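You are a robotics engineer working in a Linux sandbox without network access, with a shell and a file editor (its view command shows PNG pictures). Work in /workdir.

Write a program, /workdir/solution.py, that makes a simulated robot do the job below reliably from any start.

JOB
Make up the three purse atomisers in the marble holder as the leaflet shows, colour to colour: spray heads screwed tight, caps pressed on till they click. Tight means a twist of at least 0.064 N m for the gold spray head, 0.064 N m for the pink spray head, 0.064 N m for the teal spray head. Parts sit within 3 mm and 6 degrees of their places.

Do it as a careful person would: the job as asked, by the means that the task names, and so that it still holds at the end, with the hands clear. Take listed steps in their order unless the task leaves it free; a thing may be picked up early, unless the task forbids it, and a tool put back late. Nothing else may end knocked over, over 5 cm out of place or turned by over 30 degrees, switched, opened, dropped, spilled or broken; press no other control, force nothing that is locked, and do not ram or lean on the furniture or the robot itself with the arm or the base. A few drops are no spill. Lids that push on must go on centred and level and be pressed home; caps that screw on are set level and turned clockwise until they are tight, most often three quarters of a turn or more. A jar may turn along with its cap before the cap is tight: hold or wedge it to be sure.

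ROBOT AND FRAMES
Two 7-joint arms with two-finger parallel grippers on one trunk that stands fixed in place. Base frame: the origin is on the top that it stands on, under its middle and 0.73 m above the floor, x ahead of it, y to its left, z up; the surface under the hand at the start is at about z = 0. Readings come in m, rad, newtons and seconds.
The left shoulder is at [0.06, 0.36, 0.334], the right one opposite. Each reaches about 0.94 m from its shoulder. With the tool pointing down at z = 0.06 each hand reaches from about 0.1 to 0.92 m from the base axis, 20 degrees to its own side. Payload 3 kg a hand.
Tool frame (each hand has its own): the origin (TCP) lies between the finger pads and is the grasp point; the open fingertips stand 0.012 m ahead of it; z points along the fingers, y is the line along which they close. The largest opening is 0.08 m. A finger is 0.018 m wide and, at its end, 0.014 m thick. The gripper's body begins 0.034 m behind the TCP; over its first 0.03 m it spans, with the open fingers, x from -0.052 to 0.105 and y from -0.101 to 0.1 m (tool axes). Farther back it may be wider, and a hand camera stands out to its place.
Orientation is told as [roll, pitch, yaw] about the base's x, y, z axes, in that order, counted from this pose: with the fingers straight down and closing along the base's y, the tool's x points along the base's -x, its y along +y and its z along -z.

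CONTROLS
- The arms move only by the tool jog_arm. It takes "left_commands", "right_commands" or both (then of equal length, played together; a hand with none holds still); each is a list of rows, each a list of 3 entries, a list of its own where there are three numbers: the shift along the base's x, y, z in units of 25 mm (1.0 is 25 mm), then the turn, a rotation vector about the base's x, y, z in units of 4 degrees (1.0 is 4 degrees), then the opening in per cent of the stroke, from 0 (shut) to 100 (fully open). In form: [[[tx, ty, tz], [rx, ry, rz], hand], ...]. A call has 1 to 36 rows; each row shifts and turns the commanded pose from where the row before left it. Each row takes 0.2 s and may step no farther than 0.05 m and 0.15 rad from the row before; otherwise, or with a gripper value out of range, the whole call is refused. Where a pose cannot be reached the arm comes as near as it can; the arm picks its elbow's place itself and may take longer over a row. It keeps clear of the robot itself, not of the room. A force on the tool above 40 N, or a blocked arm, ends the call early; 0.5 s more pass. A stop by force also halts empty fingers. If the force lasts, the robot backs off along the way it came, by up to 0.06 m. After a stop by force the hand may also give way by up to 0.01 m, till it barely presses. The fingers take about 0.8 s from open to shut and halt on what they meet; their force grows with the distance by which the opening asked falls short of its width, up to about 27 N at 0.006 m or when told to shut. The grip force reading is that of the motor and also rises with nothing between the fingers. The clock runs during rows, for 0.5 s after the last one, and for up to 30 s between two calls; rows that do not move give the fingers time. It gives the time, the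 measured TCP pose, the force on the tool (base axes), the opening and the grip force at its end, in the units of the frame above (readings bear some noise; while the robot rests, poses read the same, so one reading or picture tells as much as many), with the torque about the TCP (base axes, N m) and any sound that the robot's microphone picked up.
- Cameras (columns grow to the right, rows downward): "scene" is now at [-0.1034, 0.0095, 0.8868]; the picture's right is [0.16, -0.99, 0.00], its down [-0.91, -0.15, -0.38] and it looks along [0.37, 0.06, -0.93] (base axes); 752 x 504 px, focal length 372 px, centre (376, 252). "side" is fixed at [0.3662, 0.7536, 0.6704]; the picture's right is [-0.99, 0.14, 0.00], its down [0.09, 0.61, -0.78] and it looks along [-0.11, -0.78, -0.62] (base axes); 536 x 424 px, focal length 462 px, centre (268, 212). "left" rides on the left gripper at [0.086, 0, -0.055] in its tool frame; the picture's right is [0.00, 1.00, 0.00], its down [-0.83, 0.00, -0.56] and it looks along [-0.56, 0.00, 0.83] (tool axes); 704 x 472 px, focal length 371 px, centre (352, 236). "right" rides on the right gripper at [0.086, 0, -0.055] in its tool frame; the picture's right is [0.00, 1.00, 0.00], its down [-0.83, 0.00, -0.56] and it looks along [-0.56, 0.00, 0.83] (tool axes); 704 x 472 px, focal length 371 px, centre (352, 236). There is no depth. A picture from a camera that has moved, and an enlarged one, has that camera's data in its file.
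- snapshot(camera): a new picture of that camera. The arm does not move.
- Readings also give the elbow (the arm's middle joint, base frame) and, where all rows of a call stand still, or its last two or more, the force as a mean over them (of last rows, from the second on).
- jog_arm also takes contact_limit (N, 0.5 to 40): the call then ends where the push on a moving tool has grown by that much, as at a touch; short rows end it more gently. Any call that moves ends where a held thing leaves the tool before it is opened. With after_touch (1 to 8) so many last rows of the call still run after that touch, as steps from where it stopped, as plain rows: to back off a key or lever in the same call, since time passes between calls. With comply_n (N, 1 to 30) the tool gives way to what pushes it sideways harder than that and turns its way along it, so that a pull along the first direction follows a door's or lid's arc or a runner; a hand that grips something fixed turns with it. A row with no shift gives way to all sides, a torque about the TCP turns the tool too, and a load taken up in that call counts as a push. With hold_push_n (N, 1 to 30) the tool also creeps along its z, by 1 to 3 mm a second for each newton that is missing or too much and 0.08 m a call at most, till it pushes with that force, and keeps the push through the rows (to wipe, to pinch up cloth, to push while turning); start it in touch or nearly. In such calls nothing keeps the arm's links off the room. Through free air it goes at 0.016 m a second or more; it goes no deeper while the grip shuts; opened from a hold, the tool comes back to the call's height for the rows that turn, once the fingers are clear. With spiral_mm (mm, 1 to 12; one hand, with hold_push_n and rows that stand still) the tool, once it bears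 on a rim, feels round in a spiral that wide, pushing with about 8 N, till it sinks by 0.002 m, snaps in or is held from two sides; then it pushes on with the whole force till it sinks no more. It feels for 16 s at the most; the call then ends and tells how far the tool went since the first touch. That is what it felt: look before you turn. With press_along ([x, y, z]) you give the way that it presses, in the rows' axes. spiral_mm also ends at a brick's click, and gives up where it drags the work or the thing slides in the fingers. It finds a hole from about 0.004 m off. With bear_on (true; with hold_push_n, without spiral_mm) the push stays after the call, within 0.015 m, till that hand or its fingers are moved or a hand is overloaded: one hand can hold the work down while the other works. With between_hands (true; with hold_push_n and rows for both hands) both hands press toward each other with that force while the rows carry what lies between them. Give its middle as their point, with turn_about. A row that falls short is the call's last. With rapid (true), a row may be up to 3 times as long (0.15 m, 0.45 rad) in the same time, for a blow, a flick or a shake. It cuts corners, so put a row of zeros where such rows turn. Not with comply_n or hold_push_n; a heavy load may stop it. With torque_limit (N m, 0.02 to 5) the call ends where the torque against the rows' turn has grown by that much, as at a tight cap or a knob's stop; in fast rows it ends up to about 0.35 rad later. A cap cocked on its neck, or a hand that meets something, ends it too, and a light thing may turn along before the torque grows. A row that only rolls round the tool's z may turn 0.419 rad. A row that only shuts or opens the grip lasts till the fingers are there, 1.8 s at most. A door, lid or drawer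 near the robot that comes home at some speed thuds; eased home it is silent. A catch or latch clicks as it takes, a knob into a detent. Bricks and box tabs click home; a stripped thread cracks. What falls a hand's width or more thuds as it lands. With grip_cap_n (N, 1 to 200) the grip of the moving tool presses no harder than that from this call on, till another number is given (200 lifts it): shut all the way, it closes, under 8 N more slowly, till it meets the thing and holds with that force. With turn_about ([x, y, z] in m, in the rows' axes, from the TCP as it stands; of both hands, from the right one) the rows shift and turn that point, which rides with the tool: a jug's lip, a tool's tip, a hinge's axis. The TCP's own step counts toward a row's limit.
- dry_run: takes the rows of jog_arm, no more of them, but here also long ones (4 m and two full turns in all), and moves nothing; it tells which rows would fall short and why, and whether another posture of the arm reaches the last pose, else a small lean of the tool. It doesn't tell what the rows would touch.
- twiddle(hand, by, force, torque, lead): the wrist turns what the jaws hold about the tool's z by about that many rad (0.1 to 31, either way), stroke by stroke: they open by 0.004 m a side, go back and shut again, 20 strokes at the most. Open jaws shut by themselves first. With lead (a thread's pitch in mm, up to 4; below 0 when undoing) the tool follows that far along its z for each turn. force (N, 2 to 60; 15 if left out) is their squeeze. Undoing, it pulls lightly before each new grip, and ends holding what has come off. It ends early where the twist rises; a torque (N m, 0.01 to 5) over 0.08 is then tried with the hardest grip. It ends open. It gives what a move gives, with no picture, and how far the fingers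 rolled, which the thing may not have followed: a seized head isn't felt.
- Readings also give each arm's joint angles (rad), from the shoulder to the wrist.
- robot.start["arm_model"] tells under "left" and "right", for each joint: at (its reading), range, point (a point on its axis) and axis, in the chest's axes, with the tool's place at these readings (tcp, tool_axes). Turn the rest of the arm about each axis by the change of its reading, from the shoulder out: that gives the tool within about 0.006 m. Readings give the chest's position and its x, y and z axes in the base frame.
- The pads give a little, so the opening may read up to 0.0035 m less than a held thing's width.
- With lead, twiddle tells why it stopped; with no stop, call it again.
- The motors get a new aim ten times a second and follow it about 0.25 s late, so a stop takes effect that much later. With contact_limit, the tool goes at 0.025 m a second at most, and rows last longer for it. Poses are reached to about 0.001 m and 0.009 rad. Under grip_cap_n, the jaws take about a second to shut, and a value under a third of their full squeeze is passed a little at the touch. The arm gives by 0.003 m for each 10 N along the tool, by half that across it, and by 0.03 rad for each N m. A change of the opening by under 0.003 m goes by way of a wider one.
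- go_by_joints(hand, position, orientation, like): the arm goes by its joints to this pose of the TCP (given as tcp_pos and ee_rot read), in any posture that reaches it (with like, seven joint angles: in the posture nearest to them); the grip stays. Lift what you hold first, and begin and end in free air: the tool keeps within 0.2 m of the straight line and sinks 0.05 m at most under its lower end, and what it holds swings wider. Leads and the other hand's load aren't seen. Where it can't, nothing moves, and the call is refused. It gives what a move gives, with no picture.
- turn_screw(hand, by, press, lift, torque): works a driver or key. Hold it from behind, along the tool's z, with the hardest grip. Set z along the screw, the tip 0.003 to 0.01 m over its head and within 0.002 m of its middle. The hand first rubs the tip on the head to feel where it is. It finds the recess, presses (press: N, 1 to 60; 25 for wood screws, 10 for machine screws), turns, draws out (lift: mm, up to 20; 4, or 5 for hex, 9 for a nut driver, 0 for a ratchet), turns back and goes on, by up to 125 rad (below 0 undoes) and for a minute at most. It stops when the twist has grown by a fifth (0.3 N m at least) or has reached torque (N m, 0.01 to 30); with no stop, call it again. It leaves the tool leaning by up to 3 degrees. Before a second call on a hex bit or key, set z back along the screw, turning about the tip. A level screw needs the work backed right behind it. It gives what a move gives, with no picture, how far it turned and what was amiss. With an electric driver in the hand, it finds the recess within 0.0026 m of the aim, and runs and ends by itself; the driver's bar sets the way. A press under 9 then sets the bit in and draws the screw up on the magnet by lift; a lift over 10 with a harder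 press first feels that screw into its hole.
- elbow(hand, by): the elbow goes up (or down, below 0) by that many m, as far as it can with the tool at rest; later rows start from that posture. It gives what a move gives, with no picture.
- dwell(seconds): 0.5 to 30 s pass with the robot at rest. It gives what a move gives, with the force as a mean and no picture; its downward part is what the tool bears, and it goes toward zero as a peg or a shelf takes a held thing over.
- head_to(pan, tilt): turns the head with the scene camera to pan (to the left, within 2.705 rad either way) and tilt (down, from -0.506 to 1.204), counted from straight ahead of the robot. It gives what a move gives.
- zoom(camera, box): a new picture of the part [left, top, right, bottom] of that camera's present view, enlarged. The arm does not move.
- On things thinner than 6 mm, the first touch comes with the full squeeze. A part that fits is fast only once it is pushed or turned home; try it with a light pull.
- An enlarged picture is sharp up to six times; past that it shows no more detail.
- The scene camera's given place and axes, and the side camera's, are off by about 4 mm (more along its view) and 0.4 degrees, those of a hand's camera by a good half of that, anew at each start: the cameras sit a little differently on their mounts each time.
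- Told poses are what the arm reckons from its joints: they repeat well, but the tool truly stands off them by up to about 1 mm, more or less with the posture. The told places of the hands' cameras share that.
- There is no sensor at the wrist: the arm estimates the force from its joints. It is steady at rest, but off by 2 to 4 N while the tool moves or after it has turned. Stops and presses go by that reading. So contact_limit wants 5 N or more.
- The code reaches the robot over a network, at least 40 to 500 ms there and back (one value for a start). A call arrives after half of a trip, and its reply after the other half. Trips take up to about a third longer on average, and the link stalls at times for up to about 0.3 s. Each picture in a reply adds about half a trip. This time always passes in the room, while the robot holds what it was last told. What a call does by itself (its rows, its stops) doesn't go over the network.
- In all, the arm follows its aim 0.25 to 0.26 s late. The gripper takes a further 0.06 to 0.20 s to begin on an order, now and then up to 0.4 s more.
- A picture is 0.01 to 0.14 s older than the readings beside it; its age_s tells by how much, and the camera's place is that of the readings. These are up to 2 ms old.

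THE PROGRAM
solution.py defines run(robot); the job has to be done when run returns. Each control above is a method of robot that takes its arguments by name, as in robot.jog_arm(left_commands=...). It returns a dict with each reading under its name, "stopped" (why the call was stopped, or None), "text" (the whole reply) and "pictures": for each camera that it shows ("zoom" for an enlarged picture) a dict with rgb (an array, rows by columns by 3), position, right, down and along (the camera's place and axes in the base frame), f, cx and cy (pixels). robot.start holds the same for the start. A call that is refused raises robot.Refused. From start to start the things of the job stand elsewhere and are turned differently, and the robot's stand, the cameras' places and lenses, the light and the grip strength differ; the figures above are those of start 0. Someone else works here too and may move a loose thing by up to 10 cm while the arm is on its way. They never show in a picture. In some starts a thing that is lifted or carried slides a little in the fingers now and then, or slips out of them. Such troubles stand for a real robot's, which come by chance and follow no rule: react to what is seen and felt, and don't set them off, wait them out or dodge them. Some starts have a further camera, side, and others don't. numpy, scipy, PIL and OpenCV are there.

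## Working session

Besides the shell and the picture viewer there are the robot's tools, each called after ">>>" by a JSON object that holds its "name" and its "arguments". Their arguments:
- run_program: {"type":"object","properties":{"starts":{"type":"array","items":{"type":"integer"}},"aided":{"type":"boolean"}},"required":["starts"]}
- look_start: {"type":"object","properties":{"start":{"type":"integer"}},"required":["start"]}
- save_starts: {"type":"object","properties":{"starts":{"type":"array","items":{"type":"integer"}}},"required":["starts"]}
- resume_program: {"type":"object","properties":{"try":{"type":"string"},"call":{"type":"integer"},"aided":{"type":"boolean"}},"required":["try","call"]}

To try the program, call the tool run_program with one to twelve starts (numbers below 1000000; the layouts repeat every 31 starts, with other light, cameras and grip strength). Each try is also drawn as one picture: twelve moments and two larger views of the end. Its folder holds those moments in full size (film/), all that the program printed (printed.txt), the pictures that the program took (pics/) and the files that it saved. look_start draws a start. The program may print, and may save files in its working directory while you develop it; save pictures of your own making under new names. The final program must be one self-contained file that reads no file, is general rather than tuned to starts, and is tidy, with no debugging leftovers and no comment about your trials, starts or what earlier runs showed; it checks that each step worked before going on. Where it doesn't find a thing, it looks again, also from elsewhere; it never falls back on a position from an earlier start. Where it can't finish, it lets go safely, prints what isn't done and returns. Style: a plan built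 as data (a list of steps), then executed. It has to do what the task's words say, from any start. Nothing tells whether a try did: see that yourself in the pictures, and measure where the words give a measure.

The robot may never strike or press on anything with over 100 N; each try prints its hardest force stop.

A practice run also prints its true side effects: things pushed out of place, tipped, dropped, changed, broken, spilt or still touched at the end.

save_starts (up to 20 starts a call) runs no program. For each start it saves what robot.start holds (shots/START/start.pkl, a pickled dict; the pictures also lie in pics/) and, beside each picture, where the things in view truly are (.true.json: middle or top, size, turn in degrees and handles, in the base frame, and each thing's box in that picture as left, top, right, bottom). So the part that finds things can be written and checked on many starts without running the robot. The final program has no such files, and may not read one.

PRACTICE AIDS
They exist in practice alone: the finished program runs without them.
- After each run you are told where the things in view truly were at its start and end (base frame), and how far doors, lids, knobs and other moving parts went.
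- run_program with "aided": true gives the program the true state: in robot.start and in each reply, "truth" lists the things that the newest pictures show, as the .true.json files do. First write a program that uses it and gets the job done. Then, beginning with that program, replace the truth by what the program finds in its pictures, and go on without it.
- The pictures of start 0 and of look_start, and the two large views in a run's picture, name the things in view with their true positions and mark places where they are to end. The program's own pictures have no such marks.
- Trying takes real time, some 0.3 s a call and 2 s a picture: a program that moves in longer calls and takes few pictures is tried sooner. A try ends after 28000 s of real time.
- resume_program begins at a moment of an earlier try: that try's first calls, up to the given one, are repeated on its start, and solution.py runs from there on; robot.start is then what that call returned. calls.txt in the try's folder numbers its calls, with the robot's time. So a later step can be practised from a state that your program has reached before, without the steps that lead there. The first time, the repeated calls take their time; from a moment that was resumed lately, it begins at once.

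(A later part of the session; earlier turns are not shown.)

```bash
cd /workdir && cat src/c_views.py src/d_find.py
```

```text
# ---------------------------------------------------------------- pictures and outline fitting

HUES = {"gold": 43 * DEG, "amber": 37 * DEG, "wood": 33 * DEG, "pink": -14 * DEG, "teal": 180 * DEG}


class View:
    """A picture with its camera (x right, y down, z along) and the things that ride with it."""

    def __init__(self, picture, mount=np.eye(4), white=np.ones(3), riders=()):
        self.rgb, self.white, self.riders = picture["rgb"], white, list(riders)
        self.f = picture["f"]
        self.centre = np.array([picture["cx"], picture["cy"]]) - 0.5
        self.size = np.array(self.rgb.shape[1::-1])
        self.told = shift(picture["position"])
        axes = np.array([picture["right"], picture["down"], picture["along"]]).T
        self.told[:3, :3] = Rotation.from_matrix(axes).as_matrix()
        self.pose = self.told @ mount
        self.scale = self.f / self.pose[2, 3]       # pixels to the metre on the table, roughly

    def flatten(self, seen):
        """Pixels of points given in the camera's frame."""
        return self.centre + self.f * seen[..., :2] / np.maximum(seen[..., 2:], 1e-3)

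    def pixels(self, points):
        return self.flatten(carry(inverse(self.pose), points))

    def point_at(self, pixel, height):
        """The point at that height which shows at the pixel."""
        ray = self.pose[:3, :3] @ np.r_[(np.asarray(pixel) - self.centre) / self.f, 1]
        return self.pose[:3, 3] + ray * (height - self.pose[2, 3]) / ray[2]

    @cached_property
    def tones(self):
        """Per pixel: two coordinates of tint (zero for grey) and the log of the brightness."""
        smooth = cv2.GaussianBlur(self.rgb.astype(np.float32), (0, 0), 0.7)
        red, green, blue = cv2.split(smooth / self.white.astype(np.float32))
        bright = np.maximum(np.maximum(red, green), blue) + 8
        return cv2.merge([(red - (green + blue) / 2) / bright, 0.866 * (green - blue) / bright,
                          np.log(bright)])


def sample(image, pixels):
    """The image between its pixels; pixels is an array of rows x columns x 2."""
    return cv2.remap(image, pixels.astype(np.float32), None, cv2.INTER_LINEAR,
                     borderMode=cv2.BORDER_REPLICATE)


def white_of(rgb):
    """The colour cast of a picture that mostly shows grey things."""
    pixels = cv2.blur(rgb.astype(np.float32), (5, 5))[::5, ::5].reshape(-1, 3)
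    pixels = pixels[(pixels.min(axis=1) > 30) & (pixels.max(axis=1) < 250)]
    casts = pixels / pixels.mean(axis=1, keepdims=True)
    white = np.median(casts, axis=0)
    for _ in range(3):
        off = length(casts - white)
        white = casts[off <= np.median(off)].mean(axis=0)
    return white


def outline(view, shape, seen, others):
    """The visible outline of a shape whose pose in the camera's frame is `seen`.

    Gives points in the shape's frame, outward normals in the picture, and each point's paint.
    """
    eye = inverse(seen)[:3, 3]
    found = [(np.zeros((0, 3)), np.zeros((0, 2)), np.zeros(0, str))]
    for piece in shape:
        corners = carry(seen, piece.corners)
        turned_away = not piece.solid and (eye[2] - piece.corners[0, 2]) * piece.facing < 0.2 * length(eye)
        if piece.paint is None or turned_away or corners[:, 2].min() < 0.02:
            continue
        flat = view.flatten(corners)
        order = cv2.convexHull(flat.astype(np.float32), returnPoints=False)[:, 0]
        order = np.r_[order, order[0]]
        sides = np.diff(flat[order], axis=0)
        run = np.r_[0, np.cumsum(length(sides))]
        count = int(np.clip(run[-1] / 3, 12, 140))
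        at = (np.arange(count) + 0.5) * run[-1] / count
        points = np.column_stack([np.interp(at, run, piece.corners[order, k]) for k in range(3)])
        along = sides[np.searchsorted(run, at) - 1]
        normals = np.c_[along[:, 1], -along[:, 0]] / length(along)[:, None]
        keep = np.ones(count, bool)
        for other in shape:
            if other is not piece and other.solid:
                entry = other.entry(eye, points)
                keep &= np.isinf(entry) if other.paint == piece.paint else entry > 1 - 0.6 * MM / length(eye)
        found.append((points[keep], normals[keep], np.full(keep.sum(), piece.paint)))
    points, normals, paints = (np.concatenate(column) for column in zip(*found))
    flat = view.flatten(carry(seen, points))
    keep = np.all((flat > 4) & (flat < view.size - 5), axis=1)
    placed = carry(view.pose @ seen, points)
    for other in [*others, *view.riders]:
        keep[keep] = ~other.hides(view.pose[:3, 3], placed[keep])
    return points[keep], normals[keep], paints[keep]


def find_edges(view, flat, normals, paints, reach):
    """For each outline point the offset (px) of the best edge along its normal, and its strength."""
    offsets = np.arange(-np.ceil(reach) - 2, np.ceil(reach) + 3)
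    lines = flat[:, None] + offsets[:, None] * normals[:, None]
    across = (normals[:, ::-1] * (1, -1))[:, None]
    tones = sum(sample(view.tones, lines + side * across) for side in (-1.3, 0, 1.3)) / 3
    tint, light = length(tones[..., :2]), tones[..., 2]
    tint_rise, light_rise = tint[:, 2:] - tint[:, :-2], light[:, 2:] - light[:, :-2]
    strength = np.maximum(tint_rise, 0) + 0.25 * np.abs(light_rise)
    for paint in np.unique(paints):
        rows = paints == paint
        if paint in HUES:
            own = tones[rows, :, :2] @ (np.cos(HUES[paint]), np.sin(HUES[paint]))
            strength[rows] = own[:, :-2] - own[:, 2:]
        elif paint == "hollow":
            strength[rows] = 0.4 * light_rise[rows]
        elif paint == "black":
            strength[rows] = (tint_rise + 0.4 * light_rise)[rows]
    before, middle, after = strength[:, :-2], strength[:, 1:-1], strength[:, 2:]
    peaks = np.where((middle >= before) & (middle >= after), middle, 0)
    places = offsets[2:-2] + np.clip(0.5 * (after - before) / np.maximum(2 * middle - before - after, 1e-6), -1, 1)
    merit = np.tanh(peaks / 0.2) * (1 - 0.5 * np.abs(offsets[2:-2]) / offsets[-1])
    best = np.arange(len(flat)), merit.argmax(axis=1)
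    return places[best], peaks[best]


def fit_outline(shape, views, place, spread, reach, others=()):
    """Finds the unknowns for which the shape's outline lies on edges of all the views.

    place(x) gives the shape's pose in each camera's frame; x is expected within `spread` of
    zero, and edges within `reach` (m).  Gives x and, per view, the share of the outline matched.
    """
    spread = np.asarray(spread, float)
    x = np.zeros(len(spread))
    shares = [0.0] * len(views)
    for narrowing in (1, 1, 0.6, 0.35, 0.2, 0.1, 0, 0):
        marks = []
        for k, (view, seen) in enumerate(zip(views, place(x * spread))):
            points, normals, paints = outline(view, shape, seen, others)
            if len(points) >= 12:
                scale = view.f / carry(seen, points)[:, 2].mean()
                window = max(3, narrowing * reach * scale, 0.5 * MM * scale)
                flat = view.flatten(carry(seen, points))
                offsets, strength = find_edges(view, flat, normals, paints, window)
                trust = np.clip((strength - 0.025) / 0.08, 0, 1)
                marks.append((k, points, normals, flat + offsets[:, None] * normals, trust, window))
        if not marks:
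            break

        def misses(guess):
            poses = place(guess * spread)
            return [np.sum((views[k].flatten(carry(poses[k], points)) - edges) * normals, axis=1) / window
                    for k, points, normals, edges, _, window in marks]

        trust = np.concatenate([mark[4] for mark in marks])
        miss = np.concatenate(misses(x))
        slopes = np.column_stack([(np.concatenate(misses(x + 1e-3 * axis)) - miss) / 1e-3
                                  for axis in np.eye(len(x))])
        step = np.zeros(len(x))
        for width in (1.0, 0.5, 0.3, 0.25, 0.25):
            weights = 4 * trust / (1 + ((miss + slopes @ step) / width) ** 2) ** 2
            step = -np.linalg.solve(slopes.T * weights @ slopes + np.eye(len(x)), slopes.T * weights @ miss + x)
        x = x + step
        for mark, miss in zip(marks, misses(x)):
            shares[mark[0]] = float(np.mean((np.abs(miss) < 0.5) & (mark[4] > 0.1)))
    return x * spread, shares


def fit_pose(shape, pose, views, frame, spread, reach, others=()):
    """Refines a pose that may be off by `spread` (3 shifts, 3 turns) in the given frame."""
    cameras = [inverse(view.pose) @ frame for view in views]
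    within = inverse(frame) @ pose
    x, shares = fit_outline(shape, views, lambda x: [camera @ nudge(x) @ within for camera in cameras],
                            spread, reach, others)
    return frame @ nudge(x) @ within, shares


# ---------------------------------------------------------------- finding things in a picture

TINTS = {"gold": (41, 17, 0.35, 2), "pink": (-13, 22, 0.2, 2), "teal": (180, 30, 0.25, 2),
         "wood": (33, 14, 0.16, 0.35)}       # hue, its tolerance, least and most saturation
LEAFLET_SPOTS = {"pink": [(-22, 83), (-22, 103), (-22, 63), (127, 67), (-47, 199), (-149, 84)],
                 "gold": [(-54, 115), (-54, 75), (85, 67), (-69, 207), (-170, 92)],
                 "teal": [(12, 91), (12, 51), (170, 67), (-25, 190), (-127, 76)]}
RESTING_TILTS = {"case": (0, 68, 90, 180), "refill": (0, 75, 90), "head": (0, 101), "cap": (0, 65, 90)}
LOOSE = (6 * MM, 6 * MM, 4 * MM, 12 * DEG, 12 * DEG, 12 * DEG)
STANDING = (6 * MM, 6 * MM, 4 * MM, 0.3 * DEG, 0.3 * DEG, 10 * DEG)
FLAT = (6 * MM, 6 * MM, 0.3 * MM, 0.1 * DEG, 0.1 * DEG, 5 * DEG)


def in_work_area(point):
    return (point[..., 0] > -0.12) & (point[..., 0] < 0.72) & (np.abs(point[..., 1]) < 0.55)


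def paint_maps(view):
    """For each paint, where the picture shows it (1) and where not (0)."""
    first, second, light = cv2.split(view.tones)
    tint, hue = cv2.cartToPolar(first, second, angleInDegrees=True)
    maps = {paint: (np.abs((hue - own + 180) % 360 - 180) < within) & (tint > least) & (tint < most)
            for paint, (own, within, least, most) in TINTS.items()}
    coarse = np.clip(light[::4, ::4] * 40, 0, 255).astype(np.uint8)
    ground = cv2.resize(cv2.medianBlur(coarse, 41), light.shape[::-1]) / 40
    maps["black"] = (light < ground - 0.4) & (tint < 0.25)
    maps["hollow"] = light < ground - 0.3
    glitter = cv2.blur(np.abs(light - cv2.blur(light, (5, 5))), (5, 5))
    maps["silver"] = (tint < 0.17) * np.where((glitter > 0.025) | (light > ground + 0.2), 1, 0.45)
    maps["amber"] = maps["gold"]
    return {paint: where.astype(np.float32) for paint, where in maps.items()}


def paint_over(image, view, thing, value, origin=(0, 0)):
    """Fills the thing's pieces, the farthest first; value(piece) gives each one's filling."""
    seen = inverse(view.pose) @ thing.pose
    eye = inverse(seen)[:3, 3]
    top_first = eye[2] < thing.solids[0].corners[:, 2].max()
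    for piece in thing.solids[::-1] if top_first else thing.shape:
        corners = carry(seen, piece.corners)
        if corners[:, 2].min() > 0.02:
            hull = cv2.convexHull(np.round((view.flatten(corners) - origin) * 8).astype(np.int32))
            cv2.fillConvexPoly(image, hull, value(piece), shift=3)


def covered(view, things, margin):
    """The pixels that show one of the things, or lie within a margin (px) of them."""
    mask = np.zeros(view.rgb.shape[:2], np.uint8)
    for thing in things:
        paint_over(mask, view, thing, lambda piece: 1)
    return cv2.dilate(mask, np.ones((2 * margin + 1,) * 2, np.uint8)) > 0


def match_pattern(view, pattern):
    """The pose on the table at which a pattern, given as (map, points) pairs, scores best."""
    maps = [cv2.GaussianBlur(where, (0, 0), view.scale * 2.7 * MM) for where, _ in pattern]
    anchor = pattern[0][1][0]

    def poses_at(guesses):
        poses = np.tile(np.eye(4), (len(guesses), 1, 1))
        poses[:, :3, :3] = Rotation.from_rotvec(guesses[:, 2:] * UP).as_matrix()
        poses[:, :2, 3] = guesses[:, :2] - (poses[:, :3, :3] @ anchor)[:, :2]
        return poses

    def scores(guesses):
        poses = poses_at(guesses)
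        values = [sample(where, view.pixels(carry(poses, points))) for where, (_, points) in zip(maps, pattern)]
        return np.hstack(values).mean(axis=1) * in_work_area(poses[:, :3, 3])

    spacing = max(2, int(view.scale * 5.5 * MM))
    pixels = np.argwhere(maps[0][::spacing, ::spacing] > 0.4)[:, ::-1] * spacing
    if not len(pixels):
        return np.eye(4), 0.0
    places = np.array([view.point_at(pixel, anchor[2])[:2] for pixel in pixels[:20000]])
    tried = [np.c_[places, np.full(len(places), yaw)] for yaw in np.arange(0, 360, 3) * DEG]
    best = np.vstack(tried)[np.concatenate([scores(guesses) for guesses in tried]).argmax()]
    for step in (2, 1, 0.5):
        guesses = best + np.array(list(itertools.product(range(-3, 4), repeat=3))) * step * (MM, MM, DEG / 2)
        best = guesses[scores(guesses).argmax()]
    return poses_at(best[None])[0], scores(best[None])[0]


def find_leaflet(view, maps):
    pattern = [(maps[colour], carry(SHEET, [(x * MM, 0, z * MM) for x, z in spots]))
               for colour, spots in LEAFLET_SPOTS.items()]
    pose, score = match_pattern(view, pattern)
    return Thing("leaflet", None, pose) if score > 0.5 else None


def find_holder(view, maps, filled):
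    """The holder, by its three labels and by the sockets that are not yet filled."""
    grey = 1 - np.max([maps[paint] for paint in (*TINTS, "black")], axis=0)
    pattern = [(maps[colour], oblong(SOCKETS[colour][0], -24, 18, 5, 30)) for colour in ("pink", "gold", "teal")]
    pattern += [(maps[colour if colour in filled else "hollow"], oblong(*SOCKETS[colour], 16, 16, 30))
                for colour in COLOURS]
    pattern += [(grey, oblong(0, 0, width, 60, 30)) for width in (62, 180)]
    pose, score = match_pattern(view, pattern)
    return Thing("holder", None, pose) if score > 0.6 else None


def find_boards(view, maps):
    boards, wood = [], maps["wood"].copy()
    rim = np.vstack([oblong(0, 0, *sides, 0) for share in (0.3, 0.85) for sides in ((1, share), (share, 1))])
    while True:
        inside = np.vstack([np.zeros(3), rim * 100, rim * 162]) + 0.014 * UP
        pose, score = match_pattern(view, [(wood, inside), (1 - wood, rim * 182 + 0.01 * UP)])
        if score < 0.7:
            return boards
        boards.append(Thing("board", None, pose))
        wood[covered(view, boards[-1:], 3)] = 0


def resting_turns(kind):
    for lean in RESTING_TILTS[kind]:
        span = 360 if lean % 180 else 90 if kind == "case" else 1
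        for yaw in range(0, span, 10):
            yield turn(0, 0, yaw * DEG) @ turn(0, lean * DEG, 0)


def rest_at(part, view, pixel, supports):
    """Puts the part's middle on the pixel's ray, as low as the table and the supports allow."""
    part.pose = shift(-part.middle) @ part.pose
    corners = carry(part.pose, part.corners)
    height = -corners[:, 2].min()
    if part.kind == "refill" and tilt(part.pose) < 10 * DEG:
        height, supports = height + 4 * MM, []
    while any(thing.distance(corners + view.point_at(pixel, height)).min() < -4 * MM for thing in supports):
        height += 2 * MM
    part.pose = shift(view.point_at(pixel, height)) @ part.pose


def evidence(view, maps, part, reach):
    """How many pixels speak for the part, less those against it, for shifts up to reach (px)."""
    flat = view.pixels(carry(part.pose, part.corners))
    origin = np.floor(flat.min(axis=0))
    size = (flat.max(axis=0) - origin).astype(int) + 2
    numbers = {piece.paint: number for number, piece in enumerate(part.solids, 1) if piece.paint}
    drawn = np.zeros(size[::-1], np.uint8)
    paint_over(drawn, view, part, lambda piece: numbers.get(piece.paint, 0), origin)
    total = 0
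    for paint, number in numbers.items():
        window = cv2.getRectSubPix(maps[paint], tuple(map(int, size + 2 * reach)), tuple(origin + (size - 1) / 2))
        total = total + cv2.matchTemplate(2 * window - 1, (drawn == number).astype(np.float32), cv2.TM_CCORR)
    return total, np.count_nonzero(drawn)


def refit(part, views, others, reach=4 * MM):
    """Refines the pose of a resting part; gives the share of its outline matched in each view."""
    level = abs(part.pose[2, 2]) > np.cos(4 * DEG)
    spread = np.array(STANDING if level else LOOSE)
    if level and part.kind == "refill":
        spread[3:5] = 1.5 * DEG
    part.pose, shares = fit_pose(part.shape, part.pose, views, shift(part.middle), spread, reach, others)
    if not level and part.kind != "case":       # a round part is told with its y axis level
        part.pose = part.pose @ turn(0, 0, heading(-part.pose[2]))
    return shares


def set_cap_way(cap, views):
    """Turns a cap's pose end for end if the end that shows best is not the expected one."""
    def facing(view):
        eye = carry(inverse(cap.pose), view.pose[:3, 3]) - cap.own_middle
        return eye[2] / length(eye)

    view = max(views, key=lambda view: abs(facing(view)))
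    top_shows = facing(view) > 0
    face = np.array([circle(radius, 37 * top_shows) for radius in (3, 6, 8, 10)])
    dim, bright = np.percentile(sample(view.tones, view.pixels(carry(cap.pose, face)))[..., 2], (5, 95))
    if top_shows == (bright - dim > 0.25):
        cap.pose = cap.pose @ shift(cap.own_middle) @ turn(np.pi, 0, 0) @ shift(-cap.own_middle)


def explain_blob(view, maps, pixel, reach, wanted, supports):
    """The wanted part that best explains the colour round a pixel, and how well it does."""
    best, best_merit = None, 0.0
    for kind, colour in wanted:
        guesses = []
        for pose in resting_turns(kind):
            part = Thing(kind, colour, pose)
            rest_at(part, view, pixel, [])
            _, most, _, where = cv2.minMaxLoc(evidence(view, maps, part, reach)[0])
            guesses.append((most, part, pixel + where - reach))
        guesses.sort(key=lambda guess: -guess[0])
        for most, part, where in guesses[:3]:
            if most > 0:
                rest_at(part, view, where, supports)
                share = refit(part, [view], supports)[0]
                total, area = evidence(view, maps, part, 0)
                merit = share * (1 + total[0, 0] / area) / 2 * (1.05 if tilt(part.pose) < 4 * DEG else 1)
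                if merit > best_merit:
                    best, best_merit = part, merit
    return best, best_merit


def find_parts(view, maps, wanted, known, supports):
    """The wanted parts, given as (kind, colour), that show beside the known things."""
    open_pixels = ~covered(view, known, 6)
    found = []
    for colour in COLOURS:
        kinds = sorted({(kind, own) for kind, own in wanted if (own or "gold") == colour}, key=str)
        left = cv2.morphologyEx((maps[colour] * open_pixels).astype(np.uint8), cv2.MORPH_OPEN, np.ones((5, 5)))
        for _ in range(14 if kinds else 0):
            count, blobs, stats, middles = cv2.connectedComponentsWithStats(left)
            largest = 1 + stats[1:, 4].argmax() if count > 1 else 0
            if not largest or stats[largest, 4] < (view.scale * 9 * MM) ** 2:
                break
            part, merit = None, 0
            if in_work_area(view.point_at(middles[largest], 0.02)):
                reach = int(stats[largest, 2:4].max() / 2)
                part, merit = explain_blob(view, maps, middles[largest], reach, kinds, supports)
            taken = covered(view, [part], 4) if merit > 0.35 else None
            if taken is not None and left[taken].mean() > 0.2:
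                found.append((merit, part))
                left[taken] = 0
                maps = {paint: np.where(taken, 0.4 * where, where) for paint, where in maps.items()}
            else:
                left[blobs == largest] = 0
    parts, missing = [], list(wanted)
    for merit, part in sorted(found, key=lambda pair: -pair[0]):
        part.merit = merit  #DBG
        if (part.kind, part.colour) in missing:
            missing.remove((part.kind, part.colour))
            parts.append(part)
            part.view = view
            if part.kind == "cap":
                set_cap_way(part, [view])
        else: print("extra", part.kind, part.colour, merit, part.middle)  #DBG
    return parts
```

```bash
cd /workdir && cat src/e_arm.py src/f_cell.py
```

```text
# ---------------------------------------------------------------- the arms

HAND_CAMERA = np.array([[0, -0.8275, -0.5614, 0.086], [1, 0, 0, 0], [0, -0.5614, 0.8275, -0.055], [0, 0, 0, 1]])
STROKE = 0.08


def balls(xs, ys, zs, radius):
    """A grid of balls from measures in mm, as rows of x, y, z, radius."""
    return np.array(list(itertools.product(xs, ys, zs, [radius]))) * MM


def hand_balls(opening):
    """Balls that fill the fingers, the palm, the cameras and the flange, in the tool's frame."""
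    gap = opening / MM / 2

    def both(*ys):
        return [side * (gap + y) for side in (-1, 1) for y in ys]

    return np.vstack([
        balls((-5.5, 0, 5.5), both(3.5, 12), (-3, 8.5), 3.5), balls((-4, 4), both(14), (-11,), 6),
        balls((-3, 3), both(18.5), (-21, -30), 8), balls((-11, 11), np.linspace(-93, 93, 19), (-42,), 8),
        balls((0,), np.linspace(-78, 78, 9), (-62,), 26), balls((0,), np.linspace(-74, 74, 7), (-85,), 31),
        balls((-46, -35), (-10, 0, 10), (-49, -62, -77), 7), balls((89,), (-5, 5), (-66,), 19),
        balls((66,), (0,), (-78,), 10), balls((46,), (0,), (-86,), 12),
        balls((0,), (-55, 0, 55), (-135,), 46)])


def load_balls(part, grasp):
    """Balls that fill a part, in the frame of the tool that holds it."""
    radius, height = length(part.corners[:, :2]).max(), part.corners[:, 2].max()
    along = np.linspace(0.7 * radius, height - 0.7 * radius, 6)
    return np.c_[carry(grasp, along[:, None] * UP), np.full(len(along), radius)]


def swept(hand, angles):
    """The hand's balls at all these angles of roll."""
    return np.vstack([np.c_[carry(turn(0, 0, angle), hand[:, :3]), hand[:, 3]] for angle in angles])


class Chain:
    """Kinematics of one arm; all methods take stacks of postures."""

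    def __init__(self, model, chest):
        self.at, self.axes = np.array(model["at"]), np.array(model["axis"])
        self.axes /= length(self.axes)[:, None]
        self.low, self.high = np.array(model["range"]).T
        self.points = np.array(model["point"]) + chest
        self.tool = shift(np.array(model["tcp"]) + chest)
        self.tool[:3, :3] = Rotation.from_matrix(np.array(model["tool_axes"]).T).as_matrix()
        self.cross = np.array([np.cross(np.eye(3), axis) for axis in self.axes])
        _, shoulder, upper, elbow, _, wrist, flange = self.points
        forearm = self.axes[4] * np.sign(self.axes[4] @ (elbow - wrist))
        back = -self.tool[:3, 2]
        body = [(1, shoulder - drop * UP, 0.062) for drop in (0.08, 0.15)]
        body += [(1, shoulder + side * self.axes[1], 0.062) for side in (-0.075, -0.025, 0.025, 0.075)]
        body += [(2, shoulder + share * (upper - shoulder), 0.066) for share in (0.25, 0.45, 0.65, 0.85)]
        body += [(3, elbow + side * self.axes[3], 0.062) for side in (-0.055, 0, 0.055)]
        body += [(4, wrist + way * forearm, 0.06) for way in (0.34, 0.28, 0.22)]
        body += [(5, wrist + way * forearm + side * out * self.axes[5], 0.045)
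                 for side in (-1, 1) for way, out in ((0.16, 0.045), (0.11, 0.065), (0.06, 0.075), (0, 0.08))]
        body += [(6, wrist, 0.058)] + [(6, flange + way * back, 0.05) for way in (0.06, 0.1, 0.145)]
        self.ball_links, self.ball_points, self.ball_radii = (np.array(column) for column in zip(*body))

    def links(self, q):
        """How far each of the eight links has moved from the model's posture."""
        angles = (q - self.at)[..., None, None]
        turns = np.eye(3) + np.sin(angles) * self.cross + (1 - np.cos(angles)) * (self.cross @ self.cross)
        links = np.tile(np.eye(4), (len(q), 8, 1, 1))
        links[:, 1:, :3, :3] = turns
        links[:, 1:, :3, 3] = self.points - (turns @ self.points[..., None])[..., 0]
        for k in range(2, 8):
            links[:, k] = links[:, k - 1] @ links[:, k]
        return links

    def tool_poses(self, q):
        return self.links(q)[:, 7] @ self.tool

    def ball_centres(self, q):
        links = self.links(q)[:, self.ball_links]
        return (links[..., :3, :3] @ self.ball_points[..., None])[..., 0] + links[..., :3, 3]

    def slack(self, q):
        """How far the posture is from the nearest end of a joint's range."""
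        return np.minimum(q - self.low, self.high - q).min(axis=-1)

    def strain(self, q):
        """Per joint, the dislike of twisted links and of the ends of the range."""
        return (np.array([0.02, 0.05, 0.15, 0, 0.1, 0, 0]) * q ** 2
                + np.exp((self.low - q) / 0.15) + np.exp((q - self.high) / 0.15))

    def solve(self, goals, q, rounds=12, easing=0):
        """Postures near q for the tool poses, and which of them get there.

        The first `easing` rounds also move the elbow toward less strain.
        """
        for k in range(rounds + easing):
            links = self.links(q)
            tool = links[:, 7] @ self.tool
            axes = (links[:, :7, :3, :3] @ self.axes[..., None])[..., 0]
            points = (links[:, :7, :3, :3] @ self.points[..., None])[..., 0] + links[:, :7, :3, 3]
            rates = np.concatenate([np.cross(axes, tool[:, None, :3, 3] - points), 0.3 * axes], axis=2)
            jacobian = rates.transpose(0, 2, 1)
            miss = np.c_[goals[..., :3, 3] - tool[:, :3, 3], 0.3 * turn_between(tool, goals)]
            ease = np.clip((self.strain(q - 0.01) - self.strain(q + 0.01)) * 15, -0.15, 0.15) * (k < easing)
            damping = (1e-5 + 0.05 * length(miss) ** 2)[:, None, None] * np.eye(6)
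            step = ease + (rates @ np.linalg.solve(jacobian @ rates + damping,
                                                   miss[..., None] - jacobian @ ease[..., None]))[..., 0]
            step /= np.maximum(1, np.abs(step).max(axis=1, keepdims=True) / 0.4)
            q = np.clip(q + step, self.low, self.high)
        return q, (length(miss) < 0.3 * MM) & (self.slack(q) > 0.04)


class Arm:
    """One arm: its newest readings and its plain moves."""

    def __init__(self, robot, side):
        self.robot, self.side = robot, side
        self.chain = Chain(robot.start["arm_model"][side], np.array(robot.start["chest position"]))
        self.lens = View(robot.start["pictures"][side])
        self.mount, self.white = np.eye(4), np.ones(3)
        self.held = self.grasp = None       # the part in the fingers, and its pose in the tool's frame
        self.heard_click = False
        self.read(robot.start)
        self.asked = self.opening

    def read(self, reply):
        def reading(name):
            return np.array(reply[f"{self.side}_{name}"], float)

        spin = Rotation.from_euler("xyz", reading("ee_rot")).as_rotvec()
        self.pose = shift(reading("tcp_pos")) @ turn(spin) @ FINGERS_DOWN
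        self.q, self.opening = reading("joint angles"), float(reading("opening"))
        self.heard_click |= bool(re.search("heard:.*(snap|click)", reply["text"]))
        if self.held and (self.opening < 8 * MM or "left the tool" in reply["text"]):
            self.held = None
            raise Slipped("the part has slipped out of the fingers")
        if self.held:
            self.held.pose = self.pose @ self.grasp
        return reply

    def hold(self, part):
        """Notes that the part, at its present pose, rides with the tool."""
        self.held, self.grasp = part, inverse(self.pose) @ part.pose

    def balls(self):
        """Balls that fill the hand and what it holds, in the tool's frame."""
        hand = hand_balls(max(self.opening, self.asked))
        return np.vstack([hand, load_balls(self.held, self.grasp)]) if self.held else hand

    def row(self, step=(0, 0, 0), spin=(0, 0, 0)):
        return [[float(v) / 0.025 for v in step], [float(v) / (4 * DEG) for v in spin],
                float(np.clip(100 * self.asked / STROKE, 0, 100))]

    def rows(self, start, goal, stride=0.025):
        """Rows along the straight line between two tool poses."""
        step, spin = goal[:3, 3] - start[:3, 3], turn_between(start, goal)
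        count = int(max(length(step) / stride, length(spin) / 0.12)) + 1
        return [self.row(step / count, spin / count)] * count

    def play(self, rows, **options):
        for first in range(0, len(rows), 36):
            reply = self.read(self.robot.jog_arm(**{f"{self.side}_commands": rows[first:first + 36]}, **options))
            if reply["stopped"]:
                break
        return reply

    def jog(self, goal, stride=0.025, **options):
        return self.play(self.rows(self.pose, goal, stride) + [self.row()], **options)

    def settle(self, goal):
        """Goes to a nearby pose, correcting what the joints' friction leaves over."""
        for _ in range(3):
            self.jog(goal)
            if length(goal[:2, 3] - self.pose[:2, 3]) < 0.35 * MM:
                break

    def feel_down(self, way, limit=8, stride=5 * MM):
        """Goes straight down until the way ends or a push is felt; gives the way left over."""
        goal = raised(self.pose, -way)
        self.jog(goal, stride, contact_limit=limit)
        return self.pose[2, 3] - goal[2, 3]

    def set_fingers(self, opening, **options):
        self.asked = opening
        return self.play([self.row()] * 2, **options)

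    def swing(self, q):
        """Goes to the posture by the joints."""
        goal = self.chain.tool_poses(q[None])[0]
        angles = Rotation.from_matrix((goal @ FINGERS_DOWN)[:3, :3]).as_euler("xyz")
        return self.read(self.robot.go_by_joints(hand=self.side, position=goal[:3, 3].tolist(),
                                                 orientation=angles.tolist(), like=q.tolist()))

    def look(self, points=None, margin=0.0):
        """A picture from the hand, enlarged round the points if there are any."""
        if points is None:
            picture = self.robot.snapshot(camera=self.side)["pictures"][self.side]
        else:
            seen = carry(inverse(self.pose @ HAND_CAMERA @ self.mount), points)
            flat = self.lens.flatten(np.vstack([seen - (margin, margin, 0), seen + (margin, margin, 0)]))
            picture = self.robot.zoom(camera=self.side, box=box_round(flat, self.lens.size))["pictures"]["zoom"]
        camera = dict(zip(("right", "down", "along", "position"), (self.pose @ HAND_CAMERA)[:3].T))
        fingers = Thing("fingers", None, self.pose, fingers_shape(self.opening))
        return View({**picture, **camera}, self.mount, self.white, [fingers])


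def box_round(pixels, size, most=4):
    """A box in a picture's proportions round the pixels, to be enlarged at most so many times."""
    low, high = pixels.min(axis=0) - 12, pixels.max(axis=0) + 12
    half = np.clip(((high - low) / size).max(), 1 / most, 1) * size / 2
    middle = np.clip((low + high) / 2, half, size - half)
    return [int(v) for v in np.r_[middle - half, middle + half]]


# ---------------------------------------------------------------- the table, and moves that keep clear of it

# Resting postures with the hand beside the table; they differ in how the shoulder is turned.
PARKED = np.array([[0.1, -0.6, -0.65, 2.3, -0.35, 1.5, 0], [0.6, -0.8, -0.9, 2.2, -0.55, 1.6, 0],
                   [1.1, -0.8, -1.1, 2.1, -0.6, 1.6, 0], [-0.4, -0.5, -0.25, 2.3, -0.15, 1.45, 0]])


@dataclass
class Station:
    """A tool pose that an arm reaches straight down from a posture above it."""
    arm: Arm
    tool: np.ndarray
    above: np.ndarray
    parked: np.ndarray      # the other arm's posture meanwhile
    cost: float


class Cell:
    """The two arms and what is known of the things on the table."""

    def __init__(self, robot):
        self.robot = robot
        self.arms = [Arm(robot, "left"), Arm(robot, "right")]
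        self.fixtures = [Thing("mast", None, np.eye(4))]
        self.fixtures += [Thing("arm foot", None, shift(arm.chain.points[0, :2], 0)) for arm in self.arms]
        self.holder = self.leaflet = None
        self.boards, self.loose = [], []
        self.stacks = {colour: [] for colour in COLOURS}       # the parts fitted so far
        self.random = np.random.default_rng(0)

    def fitted(self):
        return [part for stack in self.stacks.values() for part in stack]

    def seat(self, kind, colour):
        """The pose at which a part of that kind is set into the holder."""
        return self.holder.pose @ shift(np.array(SOCKETS[colour]) * MM, MEASURES[kind].seat)

    def place_holder(self, pose):
        """Notes the holder's pose; the parts in it go along."""
        for part in self.fitted():
            part.pose = pose @ inverse(self.holder.pose) @ part.pose
        self.holder = Thing("holder", None, pose)

    def things(self, *but):
        everything = [*self.fixtures, self.holder, self.leaflet, *self.boards, *self.loose, *self.fitted()]
        return [thing for thing in everything if thing and thing not in but]

    def room(self, centres, radii, but=()):
        """For each set of balls, its least distance to the table, the wall and the things."""
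        wall = max(0.70, self.leaflet.pose[0, 3] + 0.2) if self.leaflet else 0.75
        least = np.minimum(centres[..., 2] - radii + 2 * MM, wall - centres[..., 0] - radii)
        for thing in self.things(*but):
            near = length(centres - thing.middle) < thing.radius + radii + 0.03
            if near.any():
                gaps = thing.distance(centres[near]) - np.broadcast_to(radii, near.shape)[near]
                least[near] = np.minimum(least[near], gaps)
        return np.minimum(least.min(axis=-1), 0.03)

    def hand_room(self, tools, hand, but=()):
        return self.room(carry(tools, hand[:, :3]), hand[:, 3], but)

    def arm_room(self, arm, q, others):
        """The links' least distance to things and robot, per posture and posture of the other arm."""
        def whole(arm, q):
            hand = np.vstack([balls((0,), (-70, 0, 70), (-70,), 40), balls((89,), (0,), (-66,), 22),
                              balls((0,), (0,), (-10,), 40), balls((0,), (-50, 50), (-135,), 46)])
            centres = np.concatenate([arm.chain.ball_centres(q), carry(arm.chain.tool_poses(q), hand[:, :3])], axis=1)
            return centres, np.r_[arm.chain.ball_radii, hand[:, 3]], np.r_[arm.chain.ball_links, [7] * len(hand)]

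        def gap(first, first_radii, second, second_radii):
            apart = length(first[:, :, None] - second[:, None]) - first_radii[:, None] - second_radii
            return apart.min(axis=(1, 2))

        centres, radii, links = whole(arm, q)
        other_centres = whole(self.other(arm), others)[0]
        outer, inner, moving = links >= 6, links <= 2, (links >= 2) & (links <= 6)
        own = np.minimum(self.room(centres[:, moving], radii[moving]),
                         gap(centres[:, outer], radii[outer], centres[:, inner], radii[inner]))
        return np.column_stack([np.minimum(own, gap(centres, radii, other[None], radii)) for other in other_centres])

    def other(self, arm):
        return self.arms[1 - self.arms.index(arm)]

    def postures(self, arm, tools):
        """Postures that reach the tool poses, with the number of the pose that each one reaches."""
        seeds = np.array([[0, bend, twist, 2.3, 0, 1.0, roll] for roll in (-2.4, 0.8)
                          for bend, twist in ((0, 0), (-0.9, 1.4), (-0.9, -1.4), (0.9, 1.4), (0.9, -1.4))])
        which = np.repeat(np.arange(len(tools)), len(seeds))
        q = np.tile(seeds, (len(tools), 1))
        way = tools[which, :3, 3] - arm.chain.points[0]
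        q[:, 0] = heading(way.T) * arm.chain.axes[0, 2] - q[:, 2]
        q, reached = arm.chain.solve(tools[which], q, rounds=6, easing=34)
        return q[reached], which[reached]

    def rises(self, tools, hand):
        """How far the hand must go up from each tool pose to be higher than all the parts."""
        highest = max([0.09] + [carry(part.pose, part.corners)[:, 2].max() for part in self.loose + self.fitted()])
        lowest = (carry(tools, hand[:, :3])[..., 2] - hand[:, 3]).min(axis=-1)
        return np.maximum(highest + 0.02 - lowest, 0)

    def stations(self, arms, tools, hand, rises, costs=0, but=()):
        """The tool poses that can be reached straight down from so far above, the best first."""
        room = self.hand_room(tools, hand, but)
        for share in np.linspace(0, 1, 11)[1:]:
            clear = room > 3 * MM
            room[clear] = np.minimum(room[clear], self.hand_room(raised(tools, share * rises)[clear], hand, but))
        costs = np.asarray(costs) + 8 * MM / np.maximum(room, MM)
        chosen = [k for k in np.argsort(costs) if room[k] > 3 * MM][:60]
        found = []
        for arm in arms if chosen else ():
            q, which = self.postures(arm, tools[chosen])
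            which = np.array(chosen)[which]
            worst = np.zeros((len(q), len(PARKED)))
            for share in np.linspace(0, 1, 5) if len(q) else ():
                q, reached = arm.chain.solve(raised(tools, share * rises)[which], q, rounds=5)
                gap = self.arm_room(arm, q, PARKED)
                cost = arm.chain.strain(q).sum(axis=1)[:, None] + 12 * MM / np.maximum(gap, MM)
                worst = np.maximum(worst, np.where(reached[:, None] & (gap > 3 * MM), cost, np.inf))
            worst += 0.2 * (np.abs(PARKED[:, 0] - self.other(arm).q[0]) > 0.2) + 0.05 * np.abs(PARKED[:, 0])
            for k in np.unique(which[np.isfinite(worst.min(axis=1))]):
                options = np.where(which[:, None] == k, worst, np.inf)
                best, parked = np.unravel_index(options.argmin(), options.shape)
                found.append(Station(arm, tools[k], q[best], PARKED[parked], costs[k] + options.min()))
        return sorted(found, key=lambda station: station.cost)

    def way_is_clear(self, arm, start, end):
        """Whether the straight way in the joints keeps as clear of everything as its ends allow."""
        q = np.linspace(start, end, int(np.abs(end - start).max() / 0.04) + 3)
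        room = np.minimum(self.hand_room(arm.chain.tool_poses(q), arm.balls()),
                          self.arm_room(arm, q, self.other(arm).q[None])[:, 0])
        return room.min() > min(12 * MM, room[0] - MM, max(room[-1] - MM, 2 * MM))

    def routes(self, arm, goal):
        """Clear lists of postures that lead to the goal, the simplest first."""
        def lifted(q, rise):
            return arm.chain.solve(raised(arm.chain.tool_poses(q[None]), rise), q[None])[0][0]

        def candidates():
            halfway = (arm.q + goal) / 2
            yield []
            for rise in (0.03, 0.08, 0.16):
                yield [lifted(halfway, rise)]
            for rise in (0.06, 0.15):
                yield [lifted(arm.q, rise), lifted(goal, rise)]
            yield [PARKED[0]]
            for spread in np.linspace(0.2, 0.9, 80):
                detour = np.clip(self.random.normal(halfway, spread), arm.chain.low + 0.15, arm.chain.high - 0.15)
                yield [detour]
                yield [lifted(arm.q, 0.08), detour, lifted(goal, 0.08)]

        for stops in candidates():
            if all(self.way_is_clear(arm, a, b) for a, b in zip([arm.q, *stops], [*stops, goal])):
                yield [*stops, goal]

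    def travel(self, arm, goal):
        """Takes the arm up and then to the posture through free air."""
        rise = self.rises(arm.pose, arm.balls())
        if rise > 3 * MM:
            arm.jog(raised(arm.pose, rise), 0.015)
        for route in itertools.islice(self.routes(arm, goal), 3):
            try:
                for stop in route:
                    legs = int(np.abs(stop - arm.q)[:6].max() / 1.3) + 1
                    for q in np.linspace(arm.q, stop, legs + 1)[1:]:
                        stopped = arm.swing(q)["stopped"]
                        if np.abs(q - arm.q).max() > 0.05: print("posture off", q.round(2), arm.q)  #DBG
                        if stopped:
                            raise Trouble(f"the {arm.side} arm was stopped on its way: {stopped}")
                return True
            except self.robot.Refused:
                print("refused", arm.side, q.round(2), arm.q, sys.exc_info()[1])  #DBG
                continue
        return False

    def park(self, arm, posture=PARKED[0]):
        """Takes the arm to a resting posture; if need be, the other arm makes way first."""
        if np.abs(arm.q - posture)[:6].max() < 0.15 or self.travel(arm, posture):
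            return
        if not (self.travel(self.other(arm), PARKED[0]) and self.travel(arm, posture)):
            raise Trouble(f"the {arm.side} arm finds no way to its resting place")

    def park_both(self, posture=PARKED[0]):
        for arm in sorted(self.arms, key=lambda arm: abs(arm.pose[1, 3])):
            self.park(arm, posture)

    def go_above(self, stations):
        """Goes above the first station from which the arm can really come down."""
        for station in stations[:8]:
            arm = station.arm
            self.park(self.other(arm), station.parked)
            if self.travel(arm, station.above):
                rows = arm.rows(arm.pose, station.tool)
                verdict = self.robot.dry_run(**{f"{arm.side}_commands": rows})["text"]
                if "would fall short" not in verdict:
                    return station
                print(verdict)  #DBG
        raise Trouble("no arm reaches the place")
```

```bash
cd /workdir && cat src/g_survey.py src/h_grips.py
```

```text
# ---------------------------------------------------------------- looking over the table

KINDS = ("case", "refill", "head", "cap")


def part_key(kind, colour):
    return kind, None if kind == "refill" else colour


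class Survey:
    """Keeps the cell's model of the table up to date, and calibrates the cameras."""

    def __init__(self, cell):
        self.cell, self.robot = cell, cell.robot
        self.lens = View(self.robot.start["pictures"]["scene"])
        self.mount = np.eye(4)
        self.view, self.calibrated = None, False

    def overview(self, times):
        """The table from the head's camera, put together from pictures enlarged so many times."""
        size = self.lens.size
        tile = size // times
        flat = self.lens.pixels([[x, y, 0] for x in (0.05, 0.62) for y in (-0.48, 0.48)])
        counts = np.minimum(np.ceil(np.ptp(flat, axis=0) / tile).astype(int), times)
        corner = np.clip((flat.min(axis=0) + flat.max(axis=0) - counts * tile) / 2, 0, size - counts * tile)
        rows = []
        for row in range(counts[1]):
            boxes = [np.r_[low, low + tile] for low in corner.astype(int) + [tile * (k, row) for k in range(counts[0])]]
            rows.append([self.robot.zoom(camera="scene", box=box.tolist())["pictures"]["zoom"] for box in boxes])
        rgb = np.vstack([np.hstack([picture["rgb"] for picture in row]) for row in rows])
        return View(dict(rows[0][0], rgb=rgb), self.mount, white_of(rgb))

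    def find_furnishings(self, times):
        """Finds the leaflet and the holder in a new overview; gives the overview's paint maps."""
        cell = self.cell
        cell.park_both()
        self.view = view = self.overview(times)
        maps = paint_maps(view)
        leaflet = find_leaflet(view, maps)
        if not leaflet:
            raise Trouble("the leaflet is not to be seen")
        beside = ~covered(view, [leaflet], 0)
        holder = find_holder(view, {paint: where * beside for paint, where in maps.items()},
                             [colour for colour in COLOURS if cell.stacks[colour]])
        if not holder:
            raise Trouble("the holder is not to be seen")
        cell.leaflet = leaflet
        cell.place_holder(holder.pose)
        return maps

    def calibrate_hand(self, arm):
        """Finds the hand camera's mount and the holder's pose from views with the wrist rolled."""
        cell, holder = self.cell, self.cell.holder
        rolls = (arm.chain.low[6] + arm.chain.high[6]) / 2 + np.array([2.0, 0, -2.0])
        hand = swept(hand_balls(STROKE), np.arange(0, 6.2, 0.4))
        offsets = np.array(list(itertools.product((0, -0.04, 0.04), (0, -0.04, 0.04), (0, 0.04, 0.08))))
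        tools = np.array([shift(holder.middle + offset + 0.125 * UP) @ FINGERS_DOWN for offset in offsets])
        stations = cell.stations([arm], tools, hand, 0, 10 * length(offsets))
        views = []
        for roll in rolls:
            if not stations or not cell.travel(arm, np.r_[stations[0].above[:6], roll]):
                raise Trouble(f"the {arm.side} hand cannot look at the holder")
            views.append(arm.look(carry(holder.pose, oblong(0, -4, 180, 80, 30))))
        arm.white = white_of(np.vstack([view.rgb for view in views]))
        for view in views:
            view.white = arm.white
        x, shares = fit_outline(
            holder.shape, views,
            lambda x: [inverse(view.told @ nudge(x[6:])) @ holder.pose @ nudge(x[:6]) for view in views],
            (*FLAT, *[3 * MM] * 3, *[0.3 * DEG] * 3), 16 * MM)
        print("calib", arm.side, six(nudge(x[:6])), six(nudge(x[6:])), np.round(shares, 2))  #DBG
        if min(shares) < 0.5:
            raise Trouble("the holder is not where it was seen")
        holder.pose, arm.mount = holder.pose @ nudge(x[:6]), nudge(x[6:])
        compare(holder)  #DBG
        cell.park(arm)

    def calibrate(self):
        for arm in self.cell.arms:
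            if not self.cell.leaflet and arm.pose[0, 3] > 0.35:
                arm.jog(raised(arm.pose, 0.04))
                arm.jog(shift(min(0.5 - arm.pose[0, 3], 0), 0, 0.42 - arm.pose[2, 3]) @ arm.pose, 0.04)
        self.find_furnishings(2)
        for arm in self.cell.arms:
            self.calibrate_hand(arm)
        holder = self.cell.holder
        flat = self.lens.pixels(carry(holder.pose, holder.corners))
        picture = self.robot.zoom(camera="scene", box=box_round(flat, self.lens.size, 6))["pictures"]["zoom"]
        view = View(picture, white=self.view.white)
        x, shares = fit_outline(holder.shape, [view], lambda x: [inverse(view.told @ nudge(x)) @ holder.pose],
                                (4 * MM, 4 * MM, 8 * MM, *[0.4 * DEG] * 3), 18 * MM)
        print("calib scene", six(nudge(x)), shares)  #DBG
        if shares[0] < 0.5:
            raise Trouble("the holder is not where it was seen")
        self.mount, self.calibrated = nudge(x), True

    def missing(self):
        cell = self.cell
        wanted = [part_key(kind, colour) for kind in KINDS for colour in COLOURS]
        for part in cell.loose + cell.fitted() + [arm.held for arm in cell.arms if arm.held]:
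            wanted.remove((part.kind, part.colour))
        return wanted

    def add_parts(self, view, maps):
        cell = self.cell
        labels = Thing("labels", None, cell.holder.pose,
                       [Block(None, (x - 14, x + 14), (-31, -17), (29, 30)) for x, _ in SOCKETS.values()])
        drawings = Thing("drawings", None, cell.leaflet.pose, [Block(None, (-205, 205), (0, 1), (25, 290), frame=SHEET)])
        cell.loose += find_parts(view, maps, self.missing(), [labels, drawings, *cell.fitted(), *cell.loose],
                                 [cell.holder, *cell.boards])

    def renew(self):
        """Finds everything anew."""
        cell = self.cell
        maps = self.find_furnishings(4)
        holder = cell.holder
        cell.place_holder(fit_pose(holder.shape, holder.pose, [self.view], shift(holder.middle),
                                   FLAT, 5 * MM, cell.fitted())[0])
        cell.boards, cell.loose = find_boards(self.view, maps), []
        self.add_parts(self.view, maps)
        for t in [cell.holder, *cell.loose]: compare(t)  #DBG
        show(self.view, [cell.holder, *cell.loose], "over", cell.things())  #DBG

    def search(self):
        """Looks for the missing parts from other places; yields after each look."""
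        cell = self.cell
        cell.park_both(PARKED[1])
        view = self.overview(4)
        yield self.add_parts(view, paint_maps(view))
        hand = hand_balls(STROKE)
        for x, y in itertools.product((0.3, 0.1, 0.5), (0, -0.2, 0.2, -0.38, 0.38)):
            tools = np.array([shift(x, y, 0.22) @ turn(0, 0, yaw * DEG) @ FINGERS_DOWN for yaw in range(0, 360, 45)])
            stations = cell.stations(cell.arms, tools, hand, 0)
            if stations:
                view = cell.go_above(stations).arm.look()
                yield self.add_parts(view, paint_maps(view))

    def find(self, kind, colour):
        """The loose parts of that kind and colour, searched for if none is known."""
        for _ in itertools.chain([None], self.search()):
            parts = [part for part in self.cell.loose if (part.kind, part.colour) == part_key(kind, colour)]
            if parts:
                return parts
            print("! searching", kind, colour)  #DBG
        raise Trouble(f"the {kind} is not to be seen")


# ---------------------------------------------------------------- choosing grips

@dataclass(frozen=True)
class Measures:
    """How a kind of part is gripped, and where it goes."""
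    opening: float          # of the fingers before and after the grip
    grip: float             # height of the pads' middle on the part, when gripped from above
    slant_grip: float       # the same for a slanting grip
    seat: float             # height of its underside over the table when it is set in
    mouth: float            # height at which its underside begins to enter
    slack: float            # how far above the seat it may be let go
    base: int               # what it is aligned with: 0 the holder, 1 the case, 3 the head


MEASURES = {"case": Measures(0.040, 0.049, 0.046, 0.008, 0.030, 0.003, 0),
            "refill": Measures(0.030, 0.077, 0.071, 0.012, 0.078, 0.016, 1),
            "head": Measures(0.040, 0.023, 0.0265, 0.071, 0.096, 0.002, 1),
            "cap": Measures(0.042, 0.026, 0.022, 0.080, 0.1125, 0.005, 3)}
FITTING_LEANS = (0, 20, -15, 47, 40, 55)        # degrees off the part's axis; the seat stays in view
CARRYING_LEANS = (0, 90, -90, 70, -70, 110, -110, 47, 30, -30, 135, 125, -145, -155, 180)
SET_DOWN_TILTS = {"case": (0, 90), "refill": (90,), "head": (0, 101), "cap": (0, 90, 108)}


def grip_on(kind, lean):
    """The tool's pose in a part's frame; a positive lean brings the camera toward its underside."""
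    measures = MEASURES[kind]
    height = measures.grip if lean == 0 else measures.slant_grip if abs(lean) < 120 else 12 * MM
    if kind in ("case", "refill") and 60 < abs(lean) < 120:
        height = 40 * MM
    return shift(0, 0, height) @ turn(0, -lean * DEG, 0) @ FINGERS_DOWN @ shift(0, 0, -3 * MM)


def tools_on(kind, poses, grip):
    """Tool poses with that grip on a part at any of the poses, the fingers closing about level."""
    spins = [turn(0, 0, spin * DEG) for spin in range(0, 360, 90 if kind == "case" else 15)]
    tools = (np.array(poses)[:, None] @ np.array(spins) @ grip).reshape(-1, 4, 4)
    return tools[(tools[:, 2, 2] < 0.05) & (np.abs(tools[:, 2, 1]) < (0.5 if kind == "case" else 0.11))]


class Grips:
    """Finds grips with which an arm can both take a part and put it down."""

    def __init__(self, cell):
        self.cell = cell

    def stations(self, arms, kind, poses, grip, but, load=None):
        """Stations for a part at any of the poses.  Near the table the grip may be a little higher."""
        tools = tools_on(kind, poses, grip)
        middles = carry(tools @ inverse(grip), 0.02 * UP)
        low = middles[:, 2] < (0.024 if kind in ("case", "cap") else 0.018)
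        costs = np.r_[np.zeros(len(tools)), np.repeat((1.5, 3, 4.5), low.sum())]
        tools = np.vstack([tools, *(raised(tools[low], rise * MM) for rise in (2.5, 5, 6.5))])
        if not len(tools):
            return []
        hand = hand_balls(MEASURES[kind].opening)
        rises = self.cell.rises(tools, hand if load is None else load)
        return self.cell.stations(arms, tools, hand, rises, costs, but)

    def ways(self, kind, sources, targets, leans, but, target_but):
        """Per workable lean: its grip, and the stations at the sources that also serve a target."""
        for lean in leans:
            grip = grip_on(kind, lean)
            takes = self.stations(self.cell.arms, kind, sources, grip, but)
            arms = [arm for arm in self.cell.arms if any(take.arm is arm for take in takes)]
            puts = self.stations(arms, kind, targets, grip, target_but) if arms else []
            put_costs = {put.arm: put.cost for put in reversed(puts)}
            takes = [take for take in takes if take.arm in put_costs]
            if takes:
                yield grip, sorted(takes, key=lambda take: take.cost + put_costs[take.arm])

    def fitting_ways(self, part, colour, poses=None, but=()):
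        cell = self.cell
        return self.ways(part.kind, poses or [part.pose], [cell.seat(part.kind, colour)], FITTING_LEANS,
                         [part, *but], [part, *but, *cell.stacks[colour]])

    def carrying_ways(self, part, targets, but=()):
        if not targets:
            return iter(())
        return self.ways(part.kind, [part.pose], targets, CARRYING_LEANS, [part, *but], [part])

    def resting_poses(self, part):
        """Poses in which the part could be set down where the table is freest."""
        grid = np.array(list(itertools.product(np.arange(0.18, 0.56, 0.02), np.arange(-0.34, 0.36, 0.02), [0.03])))
        free = np.min([thing.distance(grid) for thing in self.cell.things(part)], axis=0)
        poses = []
        for _ in range(4):
            spot = grid[free.argmax()]
            free = np.minimum(free, length(grid - spot))
            for lean, yaw in itertools.product(SET_DOWN_TILTS[part.kind], range(0, 360, 30)):
                if lean or yaw < (90 if part.kind == "case" else 30):
                    pose = turn(0, 0, yaw * DEG) @ turn(0, lean * DEG, 0)
                    poses.append(shift(spot[:2], -carry(pose, part.corners)[:, 2].min()) @ pose)
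        return poses

    def handy_poses(self, part, colour):
        """Resting poses from which the part could be fitted."""
        return [take.tool @ inverse(grip)
                for grip, takes in self.fitting_ways(part, colour, self.resting_poses(part)) for take in takes[:12]]
```

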